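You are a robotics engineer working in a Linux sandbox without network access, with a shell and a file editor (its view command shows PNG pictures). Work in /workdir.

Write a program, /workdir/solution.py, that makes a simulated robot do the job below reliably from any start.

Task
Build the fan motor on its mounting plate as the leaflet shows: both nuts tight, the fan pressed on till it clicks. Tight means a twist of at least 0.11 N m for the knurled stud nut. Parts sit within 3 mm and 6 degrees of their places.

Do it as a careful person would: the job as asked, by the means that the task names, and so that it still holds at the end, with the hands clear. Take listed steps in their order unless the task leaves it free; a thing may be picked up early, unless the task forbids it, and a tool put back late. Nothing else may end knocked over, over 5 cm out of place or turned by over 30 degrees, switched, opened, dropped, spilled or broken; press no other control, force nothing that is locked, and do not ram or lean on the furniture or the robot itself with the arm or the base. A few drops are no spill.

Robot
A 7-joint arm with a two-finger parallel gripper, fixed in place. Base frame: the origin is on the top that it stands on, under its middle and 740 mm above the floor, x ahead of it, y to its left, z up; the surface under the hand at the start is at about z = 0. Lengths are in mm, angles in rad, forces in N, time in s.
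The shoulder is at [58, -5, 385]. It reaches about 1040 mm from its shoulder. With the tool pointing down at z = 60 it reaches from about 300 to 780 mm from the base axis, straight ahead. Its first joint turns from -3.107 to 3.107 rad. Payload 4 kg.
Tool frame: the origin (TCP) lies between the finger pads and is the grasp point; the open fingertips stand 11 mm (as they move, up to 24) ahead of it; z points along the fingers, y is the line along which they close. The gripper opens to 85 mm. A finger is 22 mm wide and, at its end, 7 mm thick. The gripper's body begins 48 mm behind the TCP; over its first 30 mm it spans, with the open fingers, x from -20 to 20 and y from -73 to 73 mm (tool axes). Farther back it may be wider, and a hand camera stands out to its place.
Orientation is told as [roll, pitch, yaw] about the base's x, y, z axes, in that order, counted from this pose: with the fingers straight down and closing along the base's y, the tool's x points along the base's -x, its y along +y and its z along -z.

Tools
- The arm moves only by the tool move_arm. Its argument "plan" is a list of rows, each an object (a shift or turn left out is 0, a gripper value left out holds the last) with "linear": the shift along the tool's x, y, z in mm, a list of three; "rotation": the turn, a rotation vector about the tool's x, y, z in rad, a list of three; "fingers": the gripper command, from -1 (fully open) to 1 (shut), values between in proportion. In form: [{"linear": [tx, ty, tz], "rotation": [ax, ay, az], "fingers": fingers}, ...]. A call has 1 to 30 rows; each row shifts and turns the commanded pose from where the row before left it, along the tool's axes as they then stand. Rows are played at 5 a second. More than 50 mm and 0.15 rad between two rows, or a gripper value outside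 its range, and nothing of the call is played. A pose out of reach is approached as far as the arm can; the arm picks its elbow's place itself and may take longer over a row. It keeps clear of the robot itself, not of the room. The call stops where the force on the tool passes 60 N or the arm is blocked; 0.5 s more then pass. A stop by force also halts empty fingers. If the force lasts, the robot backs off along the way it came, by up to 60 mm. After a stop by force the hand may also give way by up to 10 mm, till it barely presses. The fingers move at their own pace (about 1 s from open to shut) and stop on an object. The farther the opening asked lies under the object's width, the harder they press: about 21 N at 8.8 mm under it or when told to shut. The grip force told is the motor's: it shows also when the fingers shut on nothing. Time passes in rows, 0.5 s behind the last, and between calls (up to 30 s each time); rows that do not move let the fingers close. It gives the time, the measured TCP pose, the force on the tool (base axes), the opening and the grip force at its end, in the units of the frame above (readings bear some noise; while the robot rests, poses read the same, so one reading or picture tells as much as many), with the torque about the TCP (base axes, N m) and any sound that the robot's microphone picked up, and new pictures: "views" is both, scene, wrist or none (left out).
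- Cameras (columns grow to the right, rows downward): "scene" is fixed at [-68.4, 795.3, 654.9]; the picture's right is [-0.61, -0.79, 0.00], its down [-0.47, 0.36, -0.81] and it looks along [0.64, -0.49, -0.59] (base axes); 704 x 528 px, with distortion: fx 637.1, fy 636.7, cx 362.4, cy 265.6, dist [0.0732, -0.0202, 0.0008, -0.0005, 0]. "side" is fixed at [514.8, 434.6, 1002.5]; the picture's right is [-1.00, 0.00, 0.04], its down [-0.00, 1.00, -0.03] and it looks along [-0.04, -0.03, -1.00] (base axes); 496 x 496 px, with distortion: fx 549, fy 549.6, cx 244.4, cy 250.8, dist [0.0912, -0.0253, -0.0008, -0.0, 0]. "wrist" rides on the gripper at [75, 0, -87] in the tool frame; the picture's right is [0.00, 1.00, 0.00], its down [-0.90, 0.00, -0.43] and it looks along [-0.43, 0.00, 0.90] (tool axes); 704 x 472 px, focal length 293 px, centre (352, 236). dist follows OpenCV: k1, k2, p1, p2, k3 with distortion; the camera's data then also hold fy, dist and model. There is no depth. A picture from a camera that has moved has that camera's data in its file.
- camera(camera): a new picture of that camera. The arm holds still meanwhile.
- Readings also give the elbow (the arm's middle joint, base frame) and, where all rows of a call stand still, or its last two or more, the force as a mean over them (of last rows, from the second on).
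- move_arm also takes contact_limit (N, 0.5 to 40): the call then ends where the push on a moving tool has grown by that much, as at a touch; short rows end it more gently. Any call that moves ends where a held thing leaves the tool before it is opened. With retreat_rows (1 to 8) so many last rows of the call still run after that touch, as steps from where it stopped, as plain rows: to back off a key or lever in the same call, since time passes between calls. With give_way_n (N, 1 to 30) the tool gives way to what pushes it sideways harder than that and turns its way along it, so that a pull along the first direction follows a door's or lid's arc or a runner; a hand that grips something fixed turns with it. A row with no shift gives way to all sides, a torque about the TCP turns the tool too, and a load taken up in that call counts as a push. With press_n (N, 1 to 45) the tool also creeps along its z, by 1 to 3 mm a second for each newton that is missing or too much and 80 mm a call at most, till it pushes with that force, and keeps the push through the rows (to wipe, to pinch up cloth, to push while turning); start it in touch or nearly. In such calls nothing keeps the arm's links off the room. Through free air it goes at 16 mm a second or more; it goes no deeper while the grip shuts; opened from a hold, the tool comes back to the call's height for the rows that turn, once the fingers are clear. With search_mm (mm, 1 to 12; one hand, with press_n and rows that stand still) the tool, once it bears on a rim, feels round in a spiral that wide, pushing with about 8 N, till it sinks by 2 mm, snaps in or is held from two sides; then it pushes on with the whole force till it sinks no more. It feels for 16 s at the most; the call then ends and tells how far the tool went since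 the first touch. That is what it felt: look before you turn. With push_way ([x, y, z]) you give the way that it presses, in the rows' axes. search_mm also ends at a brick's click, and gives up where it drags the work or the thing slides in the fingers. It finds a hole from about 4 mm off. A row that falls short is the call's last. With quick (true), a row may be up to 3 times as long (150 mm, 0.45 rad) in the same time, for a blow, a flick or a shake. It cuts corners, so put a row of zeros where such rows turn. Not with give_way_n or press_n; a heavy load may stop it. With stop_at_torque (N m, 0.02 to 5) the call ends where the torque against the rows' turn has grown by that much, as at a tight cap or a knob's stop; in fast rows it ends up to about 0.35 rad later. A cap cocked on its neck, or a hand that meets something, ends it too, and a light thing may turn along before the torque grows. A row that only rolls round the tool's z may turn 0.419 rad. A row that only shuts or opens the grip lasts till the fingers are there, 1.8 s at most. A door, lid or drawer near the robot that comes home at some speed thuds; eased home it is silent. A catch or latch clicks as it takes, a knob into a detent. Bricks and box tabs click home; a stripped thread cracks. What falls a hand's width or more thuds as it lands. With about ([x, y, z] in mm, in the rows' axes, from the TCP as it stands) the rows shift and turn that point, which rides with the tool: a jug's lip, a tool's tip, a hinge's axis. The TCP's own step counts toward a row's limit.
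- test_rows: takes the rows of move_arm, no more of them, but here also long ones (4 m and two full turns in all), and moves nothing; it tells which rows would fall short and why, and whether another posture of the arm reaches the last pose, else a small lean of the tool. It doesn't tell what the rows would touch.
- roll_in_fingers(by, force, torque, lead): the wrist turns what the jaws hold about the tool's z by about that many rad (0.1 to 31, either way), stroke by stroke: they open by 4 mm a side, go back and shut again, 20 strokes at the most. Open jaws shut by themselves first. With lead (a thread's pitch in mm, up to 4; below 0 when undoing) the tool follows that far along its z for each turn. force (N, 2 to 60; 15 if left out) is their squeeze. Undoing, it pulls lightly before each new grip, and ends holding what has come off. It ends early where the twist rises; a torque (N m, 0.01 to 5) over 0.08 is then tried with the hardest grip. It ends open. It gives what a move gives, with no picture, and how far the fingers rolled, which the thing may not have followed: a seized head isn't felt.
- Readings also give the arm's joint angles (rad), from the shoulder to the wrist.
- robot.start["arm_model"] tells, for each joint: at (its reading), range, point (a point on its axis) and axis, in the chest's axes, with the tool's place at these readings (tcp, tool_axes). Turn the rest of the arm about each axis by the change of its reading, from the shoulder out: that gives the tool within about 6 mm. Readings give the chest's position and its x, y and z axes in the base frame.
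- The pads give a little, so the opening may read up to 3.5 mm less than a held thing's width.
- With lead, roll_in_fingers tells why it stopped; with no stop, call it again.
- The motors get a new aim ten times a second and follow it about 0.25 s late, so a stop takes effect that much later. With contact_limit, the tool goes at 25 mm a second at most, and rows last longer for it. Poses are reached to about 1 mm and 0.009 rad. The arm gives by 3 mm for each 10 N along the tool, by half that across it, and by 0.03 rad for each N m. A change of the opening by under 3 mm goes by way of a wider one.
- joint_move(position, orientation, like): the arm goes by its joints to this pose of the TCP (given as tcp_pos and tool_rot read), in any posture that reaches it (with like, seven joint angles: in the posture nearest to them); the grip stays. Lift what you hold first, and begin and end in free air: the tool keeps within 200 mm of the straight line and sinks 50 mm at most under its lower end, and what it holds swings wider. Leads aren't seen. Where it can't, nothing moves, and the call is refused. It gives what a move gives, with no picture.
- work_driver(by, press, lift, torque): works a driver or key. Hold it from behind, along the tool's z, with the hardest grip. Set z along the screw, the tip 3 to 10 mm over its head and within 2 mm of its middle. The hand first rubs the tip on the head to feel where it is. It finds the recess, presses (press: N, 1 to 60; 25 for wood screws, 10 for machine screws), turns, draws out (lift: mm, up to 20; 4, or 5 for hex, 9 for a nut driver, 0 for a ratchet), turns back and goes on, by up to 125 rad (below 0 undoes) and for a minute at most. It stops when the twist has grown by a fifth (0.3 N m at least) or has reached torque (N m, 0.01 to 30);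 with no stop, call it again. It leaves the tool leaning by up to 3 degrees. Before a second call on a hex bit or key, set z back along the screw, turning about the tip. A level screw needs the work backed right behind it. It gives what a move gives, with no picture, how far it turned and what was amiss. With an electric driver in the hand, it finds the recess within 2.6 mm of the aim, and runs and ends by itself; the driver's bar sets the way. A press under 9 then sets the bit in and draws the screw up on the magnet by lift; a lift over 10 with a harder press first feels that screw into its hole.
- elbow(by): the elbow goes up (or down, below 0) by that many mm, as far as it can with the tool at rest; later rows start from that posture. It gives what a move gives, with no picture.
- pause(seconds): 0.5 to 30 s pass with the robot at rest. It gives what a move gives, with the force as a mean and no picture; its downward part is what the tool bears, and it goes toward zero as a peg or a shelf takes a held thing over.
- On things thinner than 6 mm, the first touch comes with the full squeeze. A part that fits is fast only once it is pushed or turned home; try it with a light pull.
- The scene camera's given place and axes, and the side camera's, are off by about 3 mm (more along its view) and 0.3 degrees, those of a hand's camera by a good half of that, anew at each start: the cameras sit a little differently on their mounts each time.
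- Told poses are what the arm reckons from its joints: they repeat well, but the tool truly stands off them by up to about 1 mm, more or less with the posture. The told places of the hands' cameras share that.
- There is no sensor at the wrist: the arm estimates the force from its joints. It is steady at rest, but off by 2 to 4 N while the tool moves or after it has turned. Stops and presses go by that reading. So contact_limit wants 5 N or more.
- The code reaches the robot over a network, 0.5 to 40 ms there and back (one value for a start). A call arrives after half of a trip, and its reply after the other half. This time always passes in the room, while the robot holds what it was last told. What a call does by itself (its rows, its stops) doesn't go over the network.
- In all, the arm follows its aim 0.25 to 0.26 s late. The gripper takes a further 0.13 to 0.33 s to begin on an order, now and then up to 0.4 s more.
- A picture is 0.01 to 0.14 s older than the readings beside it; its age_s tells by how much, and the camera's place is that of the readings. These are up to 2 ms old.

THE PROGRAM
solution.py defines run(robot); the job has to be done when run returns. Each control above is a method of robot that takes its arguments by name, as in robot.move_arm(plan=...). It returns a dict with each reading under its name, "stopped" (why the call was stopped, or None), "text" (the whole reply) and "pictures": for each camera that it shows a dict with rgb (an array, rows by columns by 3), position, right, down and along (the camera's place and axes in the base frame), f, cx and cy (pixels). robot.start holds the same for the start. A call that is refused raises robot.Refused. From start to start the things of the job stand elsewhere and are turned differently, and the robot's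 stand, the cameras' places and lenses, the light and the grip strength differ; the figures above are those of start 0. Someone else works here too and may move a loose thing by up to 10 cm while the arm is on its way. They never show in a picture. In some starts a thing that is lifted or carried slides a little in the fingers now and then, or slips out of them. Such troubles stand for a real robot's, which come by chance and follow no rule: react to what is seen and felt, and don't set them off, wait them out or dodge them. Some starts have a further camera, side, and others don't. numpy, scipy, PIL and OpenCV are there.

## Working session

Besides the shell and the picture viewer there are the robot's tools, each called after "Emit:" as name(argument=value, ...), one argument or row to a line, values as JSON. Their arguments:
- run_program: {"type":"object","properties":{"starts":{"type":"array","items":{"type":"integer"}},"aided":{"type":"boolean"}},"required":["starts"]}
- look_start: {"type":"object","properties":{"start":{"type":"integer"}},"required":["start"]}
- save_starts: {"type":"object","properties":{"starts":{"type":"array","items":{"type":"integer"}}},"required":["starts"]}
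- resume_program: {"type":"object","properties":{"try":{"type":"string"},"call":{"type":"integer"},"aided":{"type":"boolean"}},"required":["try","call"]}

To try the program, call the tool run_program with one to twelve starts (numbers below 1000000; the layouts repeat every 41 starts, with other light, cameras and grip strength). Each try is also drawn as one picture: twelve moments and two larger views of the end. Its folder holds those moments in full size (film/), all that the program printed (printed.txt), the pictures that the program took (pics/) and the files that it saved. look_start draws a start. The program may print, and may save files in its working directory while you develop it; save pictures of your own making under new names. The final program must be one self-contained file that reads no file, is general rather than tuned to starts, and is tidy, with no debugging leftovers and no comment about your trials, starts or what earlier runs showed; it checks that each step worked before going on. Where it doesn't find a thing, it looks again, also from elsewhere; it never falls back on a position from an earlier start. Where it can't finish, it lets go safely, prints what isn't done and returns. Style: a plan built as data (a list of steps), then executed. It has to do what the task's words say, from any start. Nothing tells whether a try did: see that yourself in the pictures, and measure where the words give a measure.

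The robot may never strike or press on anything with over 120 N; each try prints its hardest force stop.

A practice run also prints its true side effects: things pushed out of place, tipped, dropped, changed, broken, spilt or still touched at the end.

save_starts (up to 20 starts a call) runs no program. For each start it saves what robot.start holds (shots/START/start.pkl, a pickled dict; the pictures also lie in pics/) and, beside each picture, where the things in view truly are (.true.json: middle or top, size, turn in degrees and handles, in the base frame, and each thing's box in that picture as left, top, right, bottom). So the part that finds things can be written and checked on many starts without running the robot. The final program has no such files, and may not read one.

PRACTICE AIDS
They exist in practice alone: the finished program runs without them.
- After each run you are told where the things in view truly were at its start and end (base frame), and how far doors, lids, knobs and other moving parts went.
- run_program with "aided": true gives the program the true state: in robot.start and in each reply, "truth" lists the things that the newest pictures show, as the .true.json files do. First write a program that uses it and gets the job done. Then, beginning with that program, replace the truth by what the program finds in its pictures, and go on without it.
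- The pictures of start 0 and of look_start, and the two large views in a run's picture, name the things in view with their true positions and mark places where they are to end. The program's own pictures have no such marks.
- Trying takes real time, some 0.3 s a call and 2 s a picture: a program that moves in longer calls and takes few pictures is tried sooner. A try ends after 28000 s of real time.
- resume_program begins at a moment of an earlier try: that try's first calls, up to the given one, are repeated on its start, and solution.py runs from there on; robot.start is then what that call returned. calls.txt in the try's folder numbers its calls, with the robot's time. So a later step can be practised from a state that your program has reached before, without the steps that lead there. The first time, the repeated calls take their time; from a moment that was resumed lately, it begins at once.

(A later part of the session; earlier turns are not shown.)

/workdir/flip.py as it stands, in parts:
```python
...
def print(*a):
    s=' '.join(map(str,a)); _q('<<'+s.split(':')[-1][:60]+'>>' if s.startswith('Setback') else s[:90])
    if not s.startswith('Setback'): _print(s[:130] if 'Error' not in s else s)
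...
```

```bash
cd /workdir && for f in exp_tw.py exp_tw2.py exp_tw3.py exp_tw4.py exp_tw5.py exp_tw6.py weak.py; do echo "#### $f"; cat $f; done; grep -l roll_in_fingers runs/*/calls.txt | head -30
```

```text
#### exp_tw.py
import numpy as np, pickle
def run(robot):
    out=[]
    def roll(a,n=1,still=0): return robot.move_arm(plan=[{'rotation':[0,0,a/n]}]*n+[{}]*still)
    def grip(f): return robot.move_arm(plan=[{'fingers':f}])
    def yaw():
        r=robot.camera(camera='wrist'); return [(t['yaw'],t['centre']) for t in r['truth'] if 'nut' in t['name'] and t['centre'][2]>80]
    roll(-0.55,3); print(yaw())
    for rep in range(22):
        shut=rep%3!=2
        roll(-0.48,3); roll(0.06)
        if shut: grip(1)
        for k in range(14):
            r=roll(0.03); out.append((rep,shut,k,r['tool_rot'][2],r['torque'][2],r['grip_width'],r['finger_force']))
        if shut: grip(1-2*22/85)
        if rep%7==0: print(rep,yaw())
    pickle.dump(out,open('tw.pkl','wb'))
    robot.move_arm(plan=[{'linear':[0,0,-25]}]*2)
#### exp_tw2.py
import numpy as np, pickle
def run(robot):
    out=[]; Y=[]
    def roll(a,n=1,still=0): return robot.move_arm(plan=[{'rotation':[0,0,a/n]}]*n+[{}]*still)
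    def grip(f): return robot.move_arm(plan=[{'fingers':f}])
    def yaw():
        r=robot.camera(camera='wrist'); return [t['yaw'] for t in r['truth'] if 'nut' in t['name'] and t['centre'][2]>80]+[t['yaw'] for t in r['truth'] if 'plate' in t['name']]
    grip(1); r=roll(-0.1)
    for rep in range(50):
        if rep%3==0: Y.append((rep,r['tool_rot'][2],yaw()))
        for d in (-1,1):
            for k in range(14):
                r=roll(0.1*d); out.append((rep,d,k,r['tool_rot'][2],r['torque'][2],r['grip_width'],r['finger_force']))
    pickle.dump((out,Y),open('tw.pkl','wb')); print(Y[::4])
    grip(1-2*22/85)
    robot.move_arm(plan=[{'linear':[0,0,-25]}]*2)
#### exp_tw3.py
import numpy as np, pickle
def run(robot):
    out=[]; rng=np.random.default_rng(1)
    def roll(a,n=1,**k): return robot.move_arm(plan=[{'rotation':[0,0,a/n]}]*n,**k)
    def grip(f): return robot.move_arm(plan=[{'fingers':f}])
    def yaw():
        r=robot.camera(camera='wrist'); return [t['yaw'] for t in r['truth'] if 'nut' in t['name'] and t['centre'][2]>80][0]
    r=roll(-0.78,3)
    for rep in range(280):
        if rep%10==0: y=yaw()
        shut=rep%4!=3; T=[0.06,0.08,0.10,0.12,0.14,0.16,0.18][rep%7]
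        now=r['tool_rot'][2]%(2*np.pi); to=np.pi+rng.uniform(-.2,.2)
        roll(now-to,2); a=robot.pause(seconds=0.8)
        b=grip(1) if shut else a
        c=roll(0.05,8,stop_at_torque=T)
        r=grip(1-2*22/85) if shut else c
        out.append((rep,shut,T,y,b['tool_rot'][2],c['tool_rot'][2],bool(c['stopped']),a['torque'][2],b['torque'][2],c['torque'][2],r['torque'][2]))
    pickle.dump(out,open('tw.pkl','wb'))
    robot.move_arm(plan=[{'linear':[0,0,-25]}]*2)
#### exp_tw4.py
import numpy as np, pickle
def run(robot):
    out=[]; S=dict(r=robot.start,crack=False)
    def do(plan,**k):
        S['r']=r=robot.move_arm(plan=plan,**k)
        if 'crack' in r['text']: S['crack']=True; print('CRACK',yaw())
        return r
    def roll(a,n=1,**k): return do([{'rotation':[0,0,a/n]}]*n,**k)
    def grip(w): return do([{'fingers':float(np.clip(1-2*w/85,-1,1))}])
    def to(a): return roll(S['r']['tool_rot'][2]%(2*np.pi)-(np.pi-a),5)
    def yaw():
        r=robot.camera(camera='wrist'); y=[t['yaw'] for t in r['truth'] if 'nut' in t['name'] and t['centre'][2]>80][0]; p=[t['yaw'] for t in r['truth'] if 'plate' in t['name']][0]
        return int((y-(p%360-180)+173+260)%360-260)
    print('start',yaw())
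    for pinch in (2,3,5,7,10,16,2,3,5,7,10,16):
        for _ in range(6):
            y=yaw()
            if y>45: break
            to(0.75); grip(0); roll(-min(1.5,np.radians(55-y)),6); grip(22)
        to(-0.78); f=grip(16-pinch)['finger_force']; roll(1.56,4); grip(22)
        print('from',y,'force',f,'stall',yaw())
    T={0:0.06,5:0.12,16:0.2}
    for rep in range(70):
        for pinch in T:
            to(np.random.uniform(-.4,0)); robot.pause(seconds=0.6)
            f=grip(16-pinch)['finger_force'] if pinch else 0
            b=S['r']; c=roll(0.4,2,stop_at_torque=T[pinch]); fired=bool(c['stopped'])
            if rep==0 and fired: print(c['stopped'])
            if pinch: grip(22)
            out.append((rep,pinch,f,T[pinch],fired,b['torque'][2],c['torque'][2],S['r']['torque'][2]))
            T[pinch]=max(0.02,T[pinch]+(0.015 if fired else -0.015))
        if S['crack']: break
    pickle.dump(out,open('tw.pkl','wb'))
    o=np.array(out)
    for p in T:
        a=(o[:,1]==p)&(o[:,0]>5); print('pinch',p,'F',o[a,2].mean().round(1),'T50',o[a,3].mean().round(3),'drop',(o[a,6]-o[a,7]).mean().round(3))
    ys=[yaw()]
    for k in range(80):
        if S['crack']: break
        to(-0.75); grip(0); roll(1.5,30); grip(22)
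        if k%5==4: ys.append(yaw())
    print(ys)
    robot.move_arm(plan=[{'linear':[0,0,-25]}]*2)
#### exp_tw5.py
import numpy as np, pickle
def run(robot):
    S=dict(r=robot.start)
    def do(plan,**k):
        S['r']=r=robot.move_arm(plan=plan,**k)
        if 'heard' in r['text'] or r['stopped']: print('!',r['stopped'],r['text'].split('heard')[1:][:1])
        return r
    def roll(a,n=1,**k): return do([{'rotation':[0,0,a/n]}]*n,**k)
    def grip(w): return do([{'fingers':float(np.clip(1-2*w/85,-1,1))}])
    def to(a): return roll(S['r']['tool_rot'][2]%(2*np.pi)-(np.pi-a),5)
    def z(d): return do([{'linear':[0,0,-d/3]}]*3)
    def yaw():
        r=robot.camera(camera='wrist'); y=[t['yaw'] for t in r['truth'] if 'nut' in t['name'] and t['centre'][2]>80]; p=[t['yaw'] for t in r['truth'] if 'plate' in t['name']][0]
        return int((y[0]-(p%360-180)+155+260)%360-260) if y else None
    print('start',yaw())
    for calls,strokes in ((1,6),(3,2),(6,1)):
        t=S['r']['clock']
        for k in range(strokes):
            to(-0.78); grip(0)
            for c in range(calls): roll(1.56/calls,30)
            grip(22)
        print('calls',calls,'yaw',yaw(),'t',round(S['r']['clock']-t))
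    z(10.5); grip(8)
    for press in (20,30,45,45):
        to(-0.78); z0=S['r']['tcp_pos'][2]
        r=do([{}]*8,press_n=press); print(r['tcp_pos'],r['ft_force'],r['grip_width'])
        r=roll(1.56,12,press_n=press); print(r['tcp_pos'],r['ft_force'],r['torque'],r['grip_width'])
        for _ in range(3): z(max(z0-S['r']['tcp_pos'][2],0)+0.3*max(S['r']['ft_force'][2]-4,0))
        print('press',press,yaw(),S['r']['tcp_pos'])
    robot.move_arm(plan=[{'linear':[0,0,-25]}]*2)
#### exp_tw6.py
import numpy as np, pickle
def run(robot):
    S=dict(r=robot.start)
    SKIP=('clock','tcp_pos','ft_force','joint','elbow','chest')
    def do(plan,**k):
        S['r']=r=robot.move_arm(plan=plan,**k)
        if 'heard' in r['text']: print('!',r['stopped'],r['text'].split('heard')[1:][:1])
        return r
    def roll(a,n=1,**k): return do([{'rotation':[0,0,a/n]}]*n,**k)
    def grip(w): return do([{'fingers':float(np.clip(1-2*w/85,-1,1))}])
    def to(a): return roll(S['r']['tool_rot'][2]%(2*np.pi)-(np.pi-a),5)
    def yaw():
        r=robot.camera(camera='wrist'); y=[t['yaw'] for t in r['truth'] if 'nut' in t['name'] and t['centre'][2]>80]; p=[t['yaw'] for t in r['truth'] if 'plate' in t['name']][0]
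        return int((y[0]-(p%360-180)+155+260)%360-260) if y else None
    print('start',yaw())
    t=S['r']['clock']
    for k in range(12):
        to(-0.78); grip(40); do([{'fingers':1},{}]+[{'rotation':[0,0,.39]}]*4); grip(22)
    print('closing while rolling',yaw(),round(S['r']['clock']-t)); t=S['r']['clock']
    for k in range(12):
        to(-0.78); grip(0); roll(1.56,4,quick=True); grip(22)
    print('quick',yaw(),round(S['r']['clock']-t)); t=S['r']['clock']
    for k in range(2):
        to(-0.78); grip(0)
        for c in range(3): roll(0.52,30)
        grip(22)
    print('slow',yaw(),round(S['r']['clock']-t)); t=S['r']['clock']
    for T in (0.13,0.2,0.3):
        to(0)
        S['r']=r=robot.roll_in_fingers(by=0.5,force=60,torque=T,lead=0.8)
        print(T,[x for x in r['text'].split('\n') if not x.startswith(SKIP)],yaw(),round(r['clock']-t)); t=r['clock']
    T={0:0.06,16:0.14}; out=[]
    for rep in range(120):
        for pinch in T:
            to(np.random.uniform(-.4,0)); robot.pause(seconds=0.6)
            if pinch: grip(0)
            fired=bool(roll(0.4,2,stop_at_torque=T[pinch])['stopped'])
            if pinch: grip(22)
            out.append((pinch,T[pinch])); T[pinch]=max(0.02,T[pinch]+(0.012 if fired else -0.012))
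    o=np.array(out); print([o[o[:,0]==p,1].mean().round(3) for p in T],yaw())
    robot.move_arm(plan=[{'linear':[0,0,-25]}]*2)
#### weak.py

_W=dict(on=False,pinch=6.)
_grip=Arm.grip
def _wgrip(s,o):
    if _W['on'] and o==0:
        _grip(s,16-_W['pinch']); F=s.reply['finger_force']; _W['F'].append(F); _W['pinch']*=np.sqrt(20.5/max(F,8))
    else: _grip(s,o)
Arm.grip=_wgrip
_tight=Job.tighten
def _wtight(j,step):
    _W.update(on=True,F=[]); _tight(j,step); _W['on']=False; arm=j.arm; T=[]
    _q('CHECK'); w=j.watch_nut(step); next(w)
    yaw=lambda:[t['yaw'] for t in _S['truth'] if 'nut' in t['name'] and norm(np.subtract(t['centre'],j.bench.plate(step.seat)))<15]
    y0=yaw()
    for k in range(12):
        arm.grip(0); arm.roll(STROKE); a=arm.reply; arm.grip(NUT_GAP); T.append(a['torque'][2]-arm.reply['torque'][2]); next(w)
        if k==0: y1=yaw()
    _print('weak F %.1f max %.1f; check F %.0f twist %.3f+-%.3f yaw'%(np.mean(_W['F'][-20:]),np.max(_W['F'][-34:]),a['finger_force'],np.mean(T),np.std(T)/12**.5),y0,y1,yaw()); arm.rise()
Job.tighten=_wtight
_FLIP=1
PLAN=PLAN[:-3]
runs/007_start0/calls.txt
runs/008_start0/calls.txt
runs/009_start0/calls.txt
runs/010_start0/calls.txt
runs/011_start0/calls.txt
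runs/012_start0/calls.txt
runs/023_start0/calls.txt
runs/035_start100/calls.txt
```

```bash
cd /workdir && cat runs/035_start100/printed.txt | cut -c1-900; echo ----; cat runs/034_start100/printed.txt | cut -c1-300; echo ---; for r in 030 031 032 033; do echo "## $r"; cat runs/${r}_*/printed.txt | cut -c1-500 | head -40; done; echo; for d in runs/043_*; do echo $d; grep -i "weak\|twist" $d/printed.txt; done
```

```text
start -12
closing while rolling -15 82
quick -18 70
slow -21 47
0.13 ['tool_rot: [-0.002, 0.0, 2.641]', 'mean force: [-0.6, -0.22, 2.09]', 'torque: [0.08, 0.03, 0.03]', 'grip_width: 24.2', 'finger_force: 0.1', 'fingers rolled: 0.506', 'strokes: 1'] -21 8
0.2 ['tool_rot: [-0.003, -0.002, 2.646]', 'mean force: [-1.86, -0.99, 2.55]', 'torque: [0.22, -0.3, 0.24]', 'grip_width: 24.2', 'finger_force: 0.1', 'fingers rolled: 0.506', 'strokes: 1'] -21 8
0.3 ['tool_rot: [-0.005, 0.0, 2.639]', 'mean force: [-1.59, -0.28, 0.68]', 'torque: [0.17, -0.22, 0.38]', 'grip_width: 24.2', 'finger_force: 0.0', 'fingers rolled: 0.506', 'strokes: 1'] -21 8
[np.float64(0.069), np.float64(0.176)] -26
----
start -12
calls 1 yaw -16 t 63
calls 3 yaw -20 t 47
calls 6 yaw -22 t 43
[470.2, 304.3, 123.8] [-7.2, -5.1, 20.0] 7.4
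[475.0, 300.9, 124.0] [1.9, -7.3, 19.6] [-0.03, 0.21, 0.41] 8.6
press 20 -22 [469.4, 303.9, 127.8]
[470.0, 304.3, 123.9] [-9.8, -8.1, 30.5] 7.4
[477.4, 299.2, 123.9] [0.4, -12.4, 30.2] [-0.16, 0.12, 0.29] 9.4
press 30 -22 [469.0, 304.3, 128.5]
[469.9, 304.9, 123.7] [-13.6, -8.6, 44.7] 7.4
[479.2, 298.3, 123.6] [-0.7, -16.4, 47.4] [-0.14, 0.59, 0.55] 10.1
press 45 -24 [469.8, 304.2, 128.0]
[470.1, 304.6, 123.6] [-12.5, -11.9, 46.6] 7.4
[478.8, 298.4, 123.8] [-0.2, -16.2, 44.2] [-0.29, 0.39, 0.38] 10.1
press 45 -25 [469.0, 304.2, 129.4]
---
## 030
[(-167.0, [469.0, 304.0, 94.0])]
0 [(-168.0, [469.0, 304.0, 94.0])]
7 [(-173.0, [469.0, 304.0, 94.0])]
14 [(-176.0, [469.0, 304.0, 94.0])]
21 [(-178.0, [469.0, 304.0, 94.0])]
## 031
[(0, 2.459, [-167.0, -180.0]), (12, 2.468, [-155.0, -180.0]), (24, 2.468, [-155.0, -180.0]), (36, 2.466, [-156.0, -180.0]), (48, 2.464, [-156.0, -180.0])]
## 032
## 033
start -28
from 56 force 6.6 stall 13
from 55 force 14.9 stall 2
from 55 force 25.0 stall -10
from 55 force 40.3 stall -24
from 55 force 36.1 stall -21
from 54 force 39.4 stall -25
from 54 force 6.4 stall 11
from 55 force 15.0 stall 1
from 55 force 25.7 stall -9
from 55 force 39.8 stall -24
from 54 force 36.7 stall -21
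from 56 force 39.8 stall -23
stopped in row 2: the torque grew by the amount asked; the commanded pose is now the measured one
pinch 0 F 0.0 T50 0.055 drop 0.0
pinch 5 F 18.9 T50 0.146 drop 0.003
pinch 16 F 38.3 T50 0.207 drop 0.009
[-41, -41, -41, -41, -41, -41, -41, -41, -41, -41, -41, -41, -41, -41, -41, -41, -41]

runs/043_start72
The fingers slip on the first nut at a twist that reads 0.069 N m, so 0.11 N m is not confirmed.
weak F 20.8 max 24.8; check F 40 twist 0.080+-0.009 yaw [-18.0] [-18.0] [-21.0]
runs/043_start76
The fingers slip on the first nut at a twist that reads 0.061 N m, so 0.11 N m is not confirmed.
weak F 20.6 max 23.9; check F 41 twist 0.094+-0.033 yaw [119.0] [119.0] [115.0]
runs/043_start77
The fingers slip on the first nut at a twist that reads 0.057 N m, so 0.11 N m is not confirmed.
weak F 20.9 max 24.8; check F 25 twist -0.035+-0.025 yaw [-152.0] [-152.0] [-153.0]
runs/043_start79
The fingers slip on the first nut at a twist that reads 0.061 N m, so 0.11 N m is not confirmed.
weak F 20.6 max 26.0; check F 41 twist 0.046+-0.016 yaw [35.0] [34.0] [31.0]
runs/043_start81
The fingers slip on the first nut at a twist that reads 0.072 N m, so 0.11 N m is not confirmed.
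weak F 20.3 max 24.4; check F 41 twist 0.133+-0.011 yaw [89.0] [89.0] [85.0]
```

```bash
cd /workdir && cat hook.py; for r in 007 008 009 010 011 012 023; do echo "## $r"; grep -i -h "roll\|twist" runs/${r}_start0/printed.txt | cut -c1-400 | head -12; done; for s in 124 126 131 134; do tail -1 runs/045_start$s/calls.txt; done
```

```text
# ======== DEV HOOKS
import pickle as _pk, traceback as _tb
np.set_printoptions(precision=1, suppress=True, linewidth=200)
_SUM=[]; _LOG=[]; _TXT=[]; _S=dict(tag='survey',truth=None,line='')
def _p(*a): _TXT.append(' '.join(str(x) for x in a))
def _q(s): _S['line']+=' '+s
class _R:
    def __init__(s,r): s._r=r; s.start=r.start if 'scene' in r.start.get('pictures',{}) else dict(r.pause(seconds=0.5),pictures=r.camera(camera='scene')['pictures']); s.Refused=r.Refused; s.n=0
    def __getattr__(s,k):
        f=getattr(s._r,k)
        def g(**kw):
            r=f(**kw); s.n+=1
            if k=='camera':
                _S['truth']=r.get('truth'); a=_S['job'].arm; p=dict(r['pictures'][kw['camera']]); p.update(name=f"{_S['tag']}#{len(_LOG)}",tcp=a.tool.pos,R=a.tool.rot,truth=r.get('truth'),w=a.opening,e=a.mount_error,plate=_S['job'].bench.plate and vars(_S['job'].bench.plate),held=_S['job'].held and vars(_S['job'].held)); _LOG.append(p); _p(s.n,'pic',p['name'])
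            elif 'tcp_pos' in r:
                ex=[x for x in r['text'].split('\n') if not x.startswith(('clock','tcp_pos','tool_rot','ft_force','torque','grip_width','finger_force','joint','elbow','chest','mean'))]
                _p(s.n,r['clock'],len(kw.get('plan',())),{k:v for k,v in kw.items() if k!='plan'} or '',r['tcp_pos'],r['tool_rot'],'e',np.array(r['tcp_pos'])+_S['job'].arm.bias[:3]-_S['job'].arm.aim.pos,'F',r['ft_force'],r['torque'],'w',r['grip_width'],r['finger_force'],'el',int(r['elbow'][2]),np.array(r['joint angles'])[[2,4,5,6]],ex or '')
            return r
        return g
def _true(part,pose):
    n=part.name.split()[-1]; T=[t for t in _S['truth'] or [] if n in t['name'] and 'board' not in t['name']]
    if not T: return ''
    c=pose(part.shape.middle); t=min(T,key=lambda t:norm(c-t['centre'])); d=c-t['centre']
    return '(%.1f %.1f %.1f)'%tuple(d)
def _wrap(cls,name,after=None,before=None):
    f=getattr(cls,name)
    def g(self,*a,**k):
        if before: before(self,*a)
        r=f(self,*a,**k)
        if after: after(self,r,*a)
        return r
    setattr(cls,name,g)
_fit,_best=fit,best
def fit(*a,**k):
    m=_fit(*a,**k); _S['m']=m
    _S['sh']=a[1]; return m
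def best(ms):
    _S['m']=m=_best(ms)
    if _S['tag'].endswith('tighten') and _S['sh'] is NUT.shape:
        T=[t['yaw'] for t in _S['truth'] or [] if 'nut' in t['name'] and norm(np.subtract(t['centre'],m.pose.pos))<15]
        _p('NUT',round(m.score,2),np.round(m.pose.pos,2).tolist(),T); _q('%.2f/%d'%(m.pose.pos[2],m.score*100)+''.join('/%d'%t for t in T))
    return m
_wrap(Bench,'settle',lambda j,r,*a:_S.update(m=r))
_wrap(Bench,'new_places',lambda j,r,v,part,g,*a:_p('NOTE',part.name,[(m.pos.astype(int).tolist(),round(np.degrees(m.tilt))) for m in r]))
_wrap(Job,'turn_over',before=lambda j:_q('TURN'))
_wrap(Job,'check_thread',lambda j,*a:_q('z%.1f'%j.source.pos[2]))
_wrap(Arm,'unwind',lambda j,r:_q('UNW'))
_wrap(Arm,'search',lambda j,r:_q('SEARCH'))
_wrap(Job,'set_down',before=lambda j,*a:_q('DOWN'))
_wrap(Job,'placing',lambda j,r,*a:r[1] and _q('short%.1f'%r[1]))
_wrap(Job,'__init__',lambda j,r,*a:_S.update(job=j))
def _start(j,step):
    _SUM.append(_S['line']); _S['tag']=f"{[s is step for s in PLAN[1:]].index(True)}{step.part.name.split()[-1]}_{step.action}"; _S['line']=f"{j.arm.reply['clock']:.0f} {_S['tag'].replace('_mount','')}"; _p('=====',_S['tag'])
for _n in ('mount','tighten','press'): _wrap(Job,_n,before=_start)
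_wrap(Bench,'calibrate',lambda j,r,*a:_q(f"cal {_S['m'].score:.2f} {j.arm.mount_error[:3]} {_S['m'].pose.pos} bias {j.arm.bias[:3]} {j.arm.bias[3:]*1000}"))
_wrap(Bench,'approach',lambda j,r,part,*a:_q(f"A{_S['m'].score:.2f}"+(_true(part,_S['m'].pose)+('T%d'%np.degrees(r[0].tilt) if r[0].tilt>.01 else '') if r else 'X')))
_wrap(Job,'check_hold',lambda j,r,v:_q(f"H{_S['m'].score:.2f}"+_true(j.part,_S['m'].pose)+'s%.1f'%(j.held.pos[2]-_S['h'].pos[2])),lambda j,v:_S.update(h=j.held))
_wrap(Bench,'track_plate',lambda j,r,*v:_q(f"P{_S['m'].score:.2f}"+_true(PLATE,_S['m'].pose).rsplit(' ',1)[0]))
_wrap(Job,'insert',lambda j,r,step:_q(f"F{int(bool(r))} "))
_wrap(Job,'is_seated',lambda j,r,step:_q(f"S{_S['m'].score:.2f} {_S['m'].pose.pos[2]-step.seat[2]:.1f}"))
_run=run
def run(robot):
    try: _run(_R(robot))
    except Failure as e: print('FAIL',e)
    except Exception: print(_tb.format_exc()[-500:])
    finally:
        _SUM.append(_S['line']); open('sum.txt','w').write('\n'.join(_SUM)+'\n'); _pk.dump(_LOG,open('log.pkl','wb')); open('trace.txt','w').write('\n'.join(_TXT))
## 007
 275.1 roll       [410.9, 303.7, 122.2] e [-0.1 -0.3 -1.7] [   -2     0 -3137] F [-5.5, 3.5, -6.6] T [-0.36, -0.56, -0.07] w 25.2 0.2 ['mean force: [-5.53, 3.36, -6.63]', 'fingers rolled: 6.283', 'strokes: 3']
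 306.8 roll       [410.7, 303.7, 120.8] e [-0.3 -0.3 -3.1] [   -8    -8 -3133] F [-5.0, 2.8, -6.5] T [-0.14, -0.47, -0.16] w 24.8 0.1 ['mean force: [-5.06, 2.74, -6.5]', 'fingers rolled: 6.283', 'strokes: 4']
## 008
 338.8 roll       [410.8, 304.0, 119.4] e [-0.1  0.2 -1.4] [-6 -3 -2] F [-5.7, 3.2, -6.3] T [-0.27, -0.62, -0.14] w 24.8 0.1 ['mean force: [-5.81, 3.22, -6.26]', 'fingers rolled: 6.283', 'strokes: 4']
 370.8 roll       [410.5, 303.8, 118.3] e [-0.4  0.  -2.5] [-2 -1 -3] F [-5.6, 2.9, -7.5] T [-0.26, -0.47, -0.18] w 24.8 0.1 ['mean force: [-5.77, 2.89, -7.44]', 'fingers rolled: 6.283', 'strokes: 4']
 402.7 roll       [411.1, 304.0, 117.5] e [ 0.2  0.2 -3.3] [-11  -2 -10] F [-5.7, 3.5, -7.4] T [-0.25, -0.38, -0.05] w 24.8 0.0 ['mean force: [-5.75, 3.43, -7.57]', 'fingers rolled: 6.283', 'strokes: 4']
 434.7 roll       [411.1, 304.0, 116.5] e [ 0.2  0.2 -4.3] [-11  -8  -9] F [-5.7, 2.7, -6.9] T [-0.32, -0.64, -0.05] w 24.8 0.1 ['mean force: [-5.74, 2.79, -6.84]', 'fingers rolled: 6.283', 'strokes: 4']
 467.9 roll       [410.7, 304.0, 115.6] e [-0.2  0.2 -5.2] [ -9 -19 -14] F [-5.9, 3.3, -8.0] T [-0.37, -0.63, -0.05] w 24.1 0.1 ['mean force: [-6.03, 3.32, -7.96]', 'fingers rolled: 6.283', 'strokes: 4']
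 514.3 roll       [410.4, 302.8, 116.1] e [-0.5 -1.  -4.7] [  -7    1 1196] F [-5.0, 2.3, -5.3] T [-0.27, -0.43, -0.11] w 24.8 0.1 ['mean force: [-4.9, 2.35, -5.42]', 'fingers rolled: 3.805', 'strokes: 6', 'stopped: the twist at the wrist rose to the torque asked for']
[{'name': 'knurled stud nut', 'centre': [411.0, 304.0, 94.0], 'size': [16.0, 16.0, 12.0], 'yaw': -155.0, 'tilt': 0, 'foot_top_z': [88.0, 100.0]}, {'name': 'knurled stud nut', 'centre': [275.0, 376.0, 14.0], 'size': [16.0, 16.0, 12.0], 'yaw': 164.0, 'tilt': 0, 'foot_top_z': [8.0, 20.0]}] the twist at the wrist rose to the torque asked for
## 009
## 010
## 011
## 012
## 023
1042 2231.0 s move_arm
845 1539.1 s move_arm
1063 2254.0 s move_arm
1079 2291.1 s move_arm
```

```bash
cd /workdir && awk '$2>340 && $2<620 {printf "%s:%s:%s ", $1,$2,substr($4,1,4)}' runs/045_start131/calls.txt; echo; echo; awk '$2>1230 && $2<1400 {printf "%s:%s:%s ", $1,$2,substr($4,1,4)}' runs/045_start131/calls.txt
```

```text
236:340.1:move 237:341.6:move 238:341.6:came 239:342.1:test 240:343.4:move 241:345.5:move 242:346.6:move 243:348.1:move 244:349.6:move 245:349.8:test 246:352.3:move 247:353.4:move 248:353.5:came 249:355.5:move 250:356.6:move 251:357.3:move 252:359.3:move 253:360.6:move 254:362.5:move 255:363.9:move 256:366.5:move 257:368.5:move 258:369.2:move 259:370.3:move 260:371.5:move 261:372.6:move 262:374.8:move 263:374.9:came 264:375.2:test 265:376.6:move 266:378.1:move 267:378.1:came 268:378.5:test 269:379.9:move 270:381.8:move 271:383.1:move 272:384.7:move 273:386.0:move 274:386.7:move 275:387.8:move 276:388.9:move 277:390.1:move 278:391.4:move 279:391.4:came 280:395.2:move 281:395.2:came 282:395.6:test 283:396.9:move 284:398.4:move 285:398.5:came 286:398.9:test 287:400.2:move 288:402.1:move 289:403.4:move 290:405.0:move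 291:406.3:move 292:407.3:test 293:409.4:move 294:410.6:move 295:410.6:came 296:412.0:move 297:413.1:move 298:413.9:move 299:415.8:move 300:416.5:move 301:419.1:move 302:421.0:move 303:421.7:move 304:423.1:move 305:424.3:move 306:425.4:move 307:431.9:move 308:436.1:move 309:436.1:came 310:438.8:move 311:439.9:move 312:439.9:came 313:444.3:move 314:444.3:came 315:445.5:move 316:450.2:move 317:450.2:came 318:452.9:move 319:454.1:move 320:454.1:came 321:458.4:move 322:458.5:came 323:459.7:move 324:461.4:move 325:462.9:move 326:464.6:move 327:465.7:move 328:467.4:move 329:468.6:move 330:470.3:move 331:471.4:move 332:473.2:move 333:474.3:move 334:476.0:move 335:477.1:move 336:478.9:move 337:480.0:move 338:481.1:move 339:481.1:came 340:485.5:move 341:485.5:came 342:487.0:move 343:488.8:move 344:490.2:move 345:492.0:move 346:493.3:move 347:495.0:move 348:496.1:move 349:497.9:move 350:499.0:move 351:500.7:move 352:502.1:move 353:503.8:move 354:504.9:move 355:506.6:move 356:507.8:move 357:508.9:move 358:508.9:came 359:513.3:move 360:513.3:came 361:514.7:move 362:517.2:move 363:519.1:move 364:520.8:move 365:522.2:move 366:523.9:move 367:525.0:move 368:526.7:move 369:528.1:move 370:529.8:move 371:530.9:move 372:532.6:move 373:533.8:move 374:535.5:move 375:536.6:move 376:537.8:move 377:537.8:came 378:542.1:move 379:542.2:came 380:543.6:move 381:545.3:move 382:547.0:move 383:548.7:move 384:549.8:move 385:552.3:move 386:554.2:move 387:555.9:move 388:557.1:move 389:559.5:move 390:562.0:move 391:563.8:move 392:564.9:move 393:566.6:move 394:568.1:move 395:569.2:move 396:569.2:came 397:573.6:move 398:573.6:came 399:575.0:move 400:576.8:move 401:577.9:move 402:579.6:move 403:580.7:move 404:582.6:move 405:584.0:move 406:585.7:move 407:586.9:move 408:589.4:move 409:591.5:move 410:593.3:move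 411:594.4:move 412:596.1:move 413:597.3:move 414:598.4:move 415:598.4:came 416:602.8:move 417:602.8:came 418:604.0:move 419:605.9:move 420:607.3:move 421:609.0:move 422:610.3:move 423:612.2:move 424:613.3:move 425:615.0:move 426:616.5:move 427:618.3:move 428:619.4:move 

633:1233.1:move 634:1233.1:came 635:1234.6:move 636:1241.1:move 637:1247.6:move 638:1254.2:move 639:1260.7:move 640:1262.1:move 641:1263.2:move 642:1263.3:came 643:1267.6:move 644:1267.6:came 645:1269.1:move 646:1275.6:move 647:1282.1:move 648:1288.6:move 649:1295.2:move 650:1296.6:move 651:1297.7:move 652:1297.8:came 653:1302.1:move 654:1302.1:came 655:1303.4:move 656:1309.7:move 657:1310.8:move 658:1310.8:came 659:1311.1:test 660:1312.5:move 661:1314.0:move 662:1314.0:came 663:1314.2:test 664:1315.6:move 665:1317.5:move 666:1318.8:move 667:1320.4:move 668:1321.7:move 669:1322.5:test 670:1324.6:move 671:1325.7:move 672:1325.7:came 673:1327.0:move 674:1328.2:move 675:1328.9:move 676:1331.0:move 677:1331.7:move 678:1334.2:move 679:1336.2:move 680:1337.0:move 681:1337.9:move 682:1339.0:move 683:1340.2:move 684:1346.7:move 685:1350.8:move 686:1350.8:came 687:1353.6:move 688:1354.7:move 689:1354.7:came 690:1359.1:move 691:1359.1:came 692:1360.3:move 693:1365.0:move 694:1365.0:came 695:1367.7:move 696:1368.9:move 697:1368.9:came 698:1373.3:move 699:1373.3:came 700:1374.5:move 701:1376.2:move 702:1377.3:move 703:1379.0:move 704:1380.2:move 705:1381.8:move 706:1383.0:move 707:1384.8:move 708:1385.9:move 709:1387.6:move 710:1389.0:move 711:1390.7:move 712:1392.0:move 713:1393.7:move 714:1394.8:move 715:1396.0:move 716:1396.0:came 
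```

```bash
cd /workdir && cat > solution.py <<'E'
def run(robot):
    for t in robot.camera(camera="wrist")["truth"]:
        if "nut" in t["name"] or "plate" in t["name"]:
            print(t["name"], t["centre"], t["yaw"], t.get("tilt"))
E
```

```text
(no output)
```

Emit:
resume_program(
  try="045_start131",
  call=322,
  aided=true,
)

```text
start 131: the program ran to its end; ended at 459 s after 1 calls; force stops 0; side effects: none; picture: runs/046_start131/film.png
truly, at the start (base frame, mm): bearing bracket middle [689.0, 408.0, 19.0], turned -167.0 degrees; bearing bracket middle [588.0, 386.0, 19.0], turned -167.0 degrees; stud spacer middle [321.0, 318.0, 15.0], turned -161.0 degrees; stud spacer middle [281.0, 305.0, 15.0], turned -161.0 degrees; stud spacer middle [306.0, 363.0, 15.0], turned -161.0 degrees; stud spacer middle [266.0, 349.0, 15.0], turned -161.0 degrees; laminated motor frame middle [707.0, 320.0, 17.0], turned -167.0 degrees; field coil middle [610.0, 297.0, 24.0], turned -161.0 degrees; rotor middle [155.0, 377.0, 63.0], turned -161.0 degrees; knurled stud nut middle [277.0, 417.0, 14.0], turned -161.0 degrees; knurled stud nut middle [228.0, 400.0, 14.0], turned -161.0 degrees; fan middle [191.0, 297.0, 21.0], turned -161.0 degrees; rotor board middle [228.0, 345.0, 12.0], turned -161.0 degrees; motor mounting plate middle [440.0, 320.0, 52.0], turned 180.0 degrees; motor leaflet middle [433.0, 83.0, 133.0], turned 177.0 degrees; core board middle [651.0, 342.0, 8.0], turned -167.0 degrees
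truly, at the end (base frame, mm): bearing bracket middle [440.0, 304.0, 84.0], turned 180.0 degrees; bearing bracket middle [441.0, 304.0, 30.0], turned 180.0 degrees; stud spacer middle [469.0, 304.0, 41.0], turned -172.0 degrees; stud spacer middle [469.0, 304.0, 73.0], turned -161.0 degrees; stud spacer middle [411.0, 304.0, 41.0], turned -161.0 degrees; stud spacer middle [412.0, 304.0, 73.0], turned -161.0 degrees; laminated motor frame middle [440.0, 320.0, 57.0], turned -180.0 degrees; field coil middle [440.0, 346.0, 57.0], turned -180.0 degrees; rotor middle [440.0, 304.0, 73.0], turned -166.0 degrees; knurled stud nut middle [469.0, 304.0, 99.0], turned -171.0 degrees; knurled stud nut middle [228.0, 400.0, 14.0], turned -161.0 degrees; fan middle [191.0, 297.0, 21.0], turned -161.0 degrees; motor mounting plate middle [440.0, 320.0, 52.0], turned -180.0 degrees; motor leaflet middle [433.0, 83.0, 133.0], turned 177.0 degrees; core board middle [651.0, 342.0, 8.0], turned -167.0 degrees; rotor board middle [228.0, 345.0, 12.0], turned -161.0 degrees
knurled stud nut [469.0, 304.0, 99.0] -171.0 0
knurled stud nut [228.0, 400.0, 14.0] -161.0 0
motor mounting plate [440.0, 320.0, 52.0] -180.0 0
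```

Emit:
resume_program(
  try="045_start131",
  call=654,
  aided=true,
)

```text
start 131: the program ran to its end; ended at 1302 s after 1 calls; force stops 0; side effects: none; picture: runs/047_start131/film.png
truly, at the start (base frame, mm): bearing bracket middle [689.0, 408.0, 19.0], turned -167.0 degrees; bearing bracket middle [588.0, 386.0, 19.0], turned -167.0 degrees; stud spacer middle [321.0, 318.0, 15.0], turned -161.0 degrees; stud spacer middle [281.0, 305.0, 15.0], turned -161.0 degrees; stud spacer middle [306.0, 363.0, 15.0], turned -161.0 degrees; stud spacer middle [266.0, 349.0, 15.0], turned -161.0 degrees; laminated motor frame middle [707.0, 320.0, 17.0], turned -167.0 degrees; field coil middle [610.0, 297.0, 24.0], turned -161.0 degrees; rotor middle [155.0, 377.0, 63.0], turned -161.0 degrees; knurled stud nut middle [277.0, 417.0, 14.0], turned -161.0 degrees; knurled stud nut middle [228.0, 400.0, 14.0], turned -161.0 degrees; fan middle [191.0, 297.0, 21.0], turned -161.0 degrees; rotor board middle [228.0, 345.0, 12.0], turned -161.0 degrees; motor mounting plate middle [440.0, 320.0, 52.0], turned 180.0 degrees; motor leaflet middle [433.0, 83.0, 133.0], turned 177.0 degrees; core board middle [651.0, 342.0, 8.0], turned -167.0 degrees
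truly, at the end (base frame, mm): bearing bracket middle [440.0, 304.0, 84.0], turned 180.0 degrees; bearing bracket middle [440.0, 304.0, 30.0], turned 180.0 degrees; stud spacer middle [469.0, 304.0, 41.0], turned -172.0 degrees; stud spacer middle [469.0, 304.0, 73.0], turned -162.0 degrees; stud spacer middle [411.0, 304.0, 41.0], turned -162.0 degrees; stud spacer middle [411.0, 304.0, 73.0], turned -162.0 degrees; laminated motor frame middle [440.0, 320.0, 57.0], turned 180.0 degrees; field coil middle [440.0, 346.0, 57.0], turned 180.0 degrees; rotor middle [440.0, 304.0, 73.0], turned -166.0 degrees; knurled stud nut middle [469.0, 304.0, 94.0], turned 148.0 degrees; knurled stud nut middle [228.0, 400.0, 14.0], turned -161.0 degrees; fan middle [191.0, 297.0, 21.0], turned -161.0 degrees; motor mounting plate middle [440.0, 320.0, 52.0], turned 180.0 degrees; core board middle [651.0, 342.0, 8.0], turned -167.0 degrees; motor leaflet middle [433.0, 83.0, 133.0], turned 177.0 degrees; rotor board middle [228.0, 345.0, 12.0], turned -161.0 degrees
knurled stud nut [469.0, 304.0, 94.0] 148.0 0
knurled stud nut [228.0, 400.0, 14.0] -161.0 0
motor mounting plate [440.0, 320.0, 52.0] 180.0 0
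```

```bash
cd /workdir && cp clean_045.py solution.py && for s in 124 131 135; do cmp solution.py runs/045_start$s/solution.py && echo "identical to the program run on start $s"; done; python3 -c "import solution; print(len(solution.PLAN), 'steps')"; wc -l solution.py; grep -nE "open\(|pickle|truth" solution.py
```

```text
identical to the program run on start 124
identical to the program run on start 131
identical to the program run on start 135
16 steps
1351 solution.py
```

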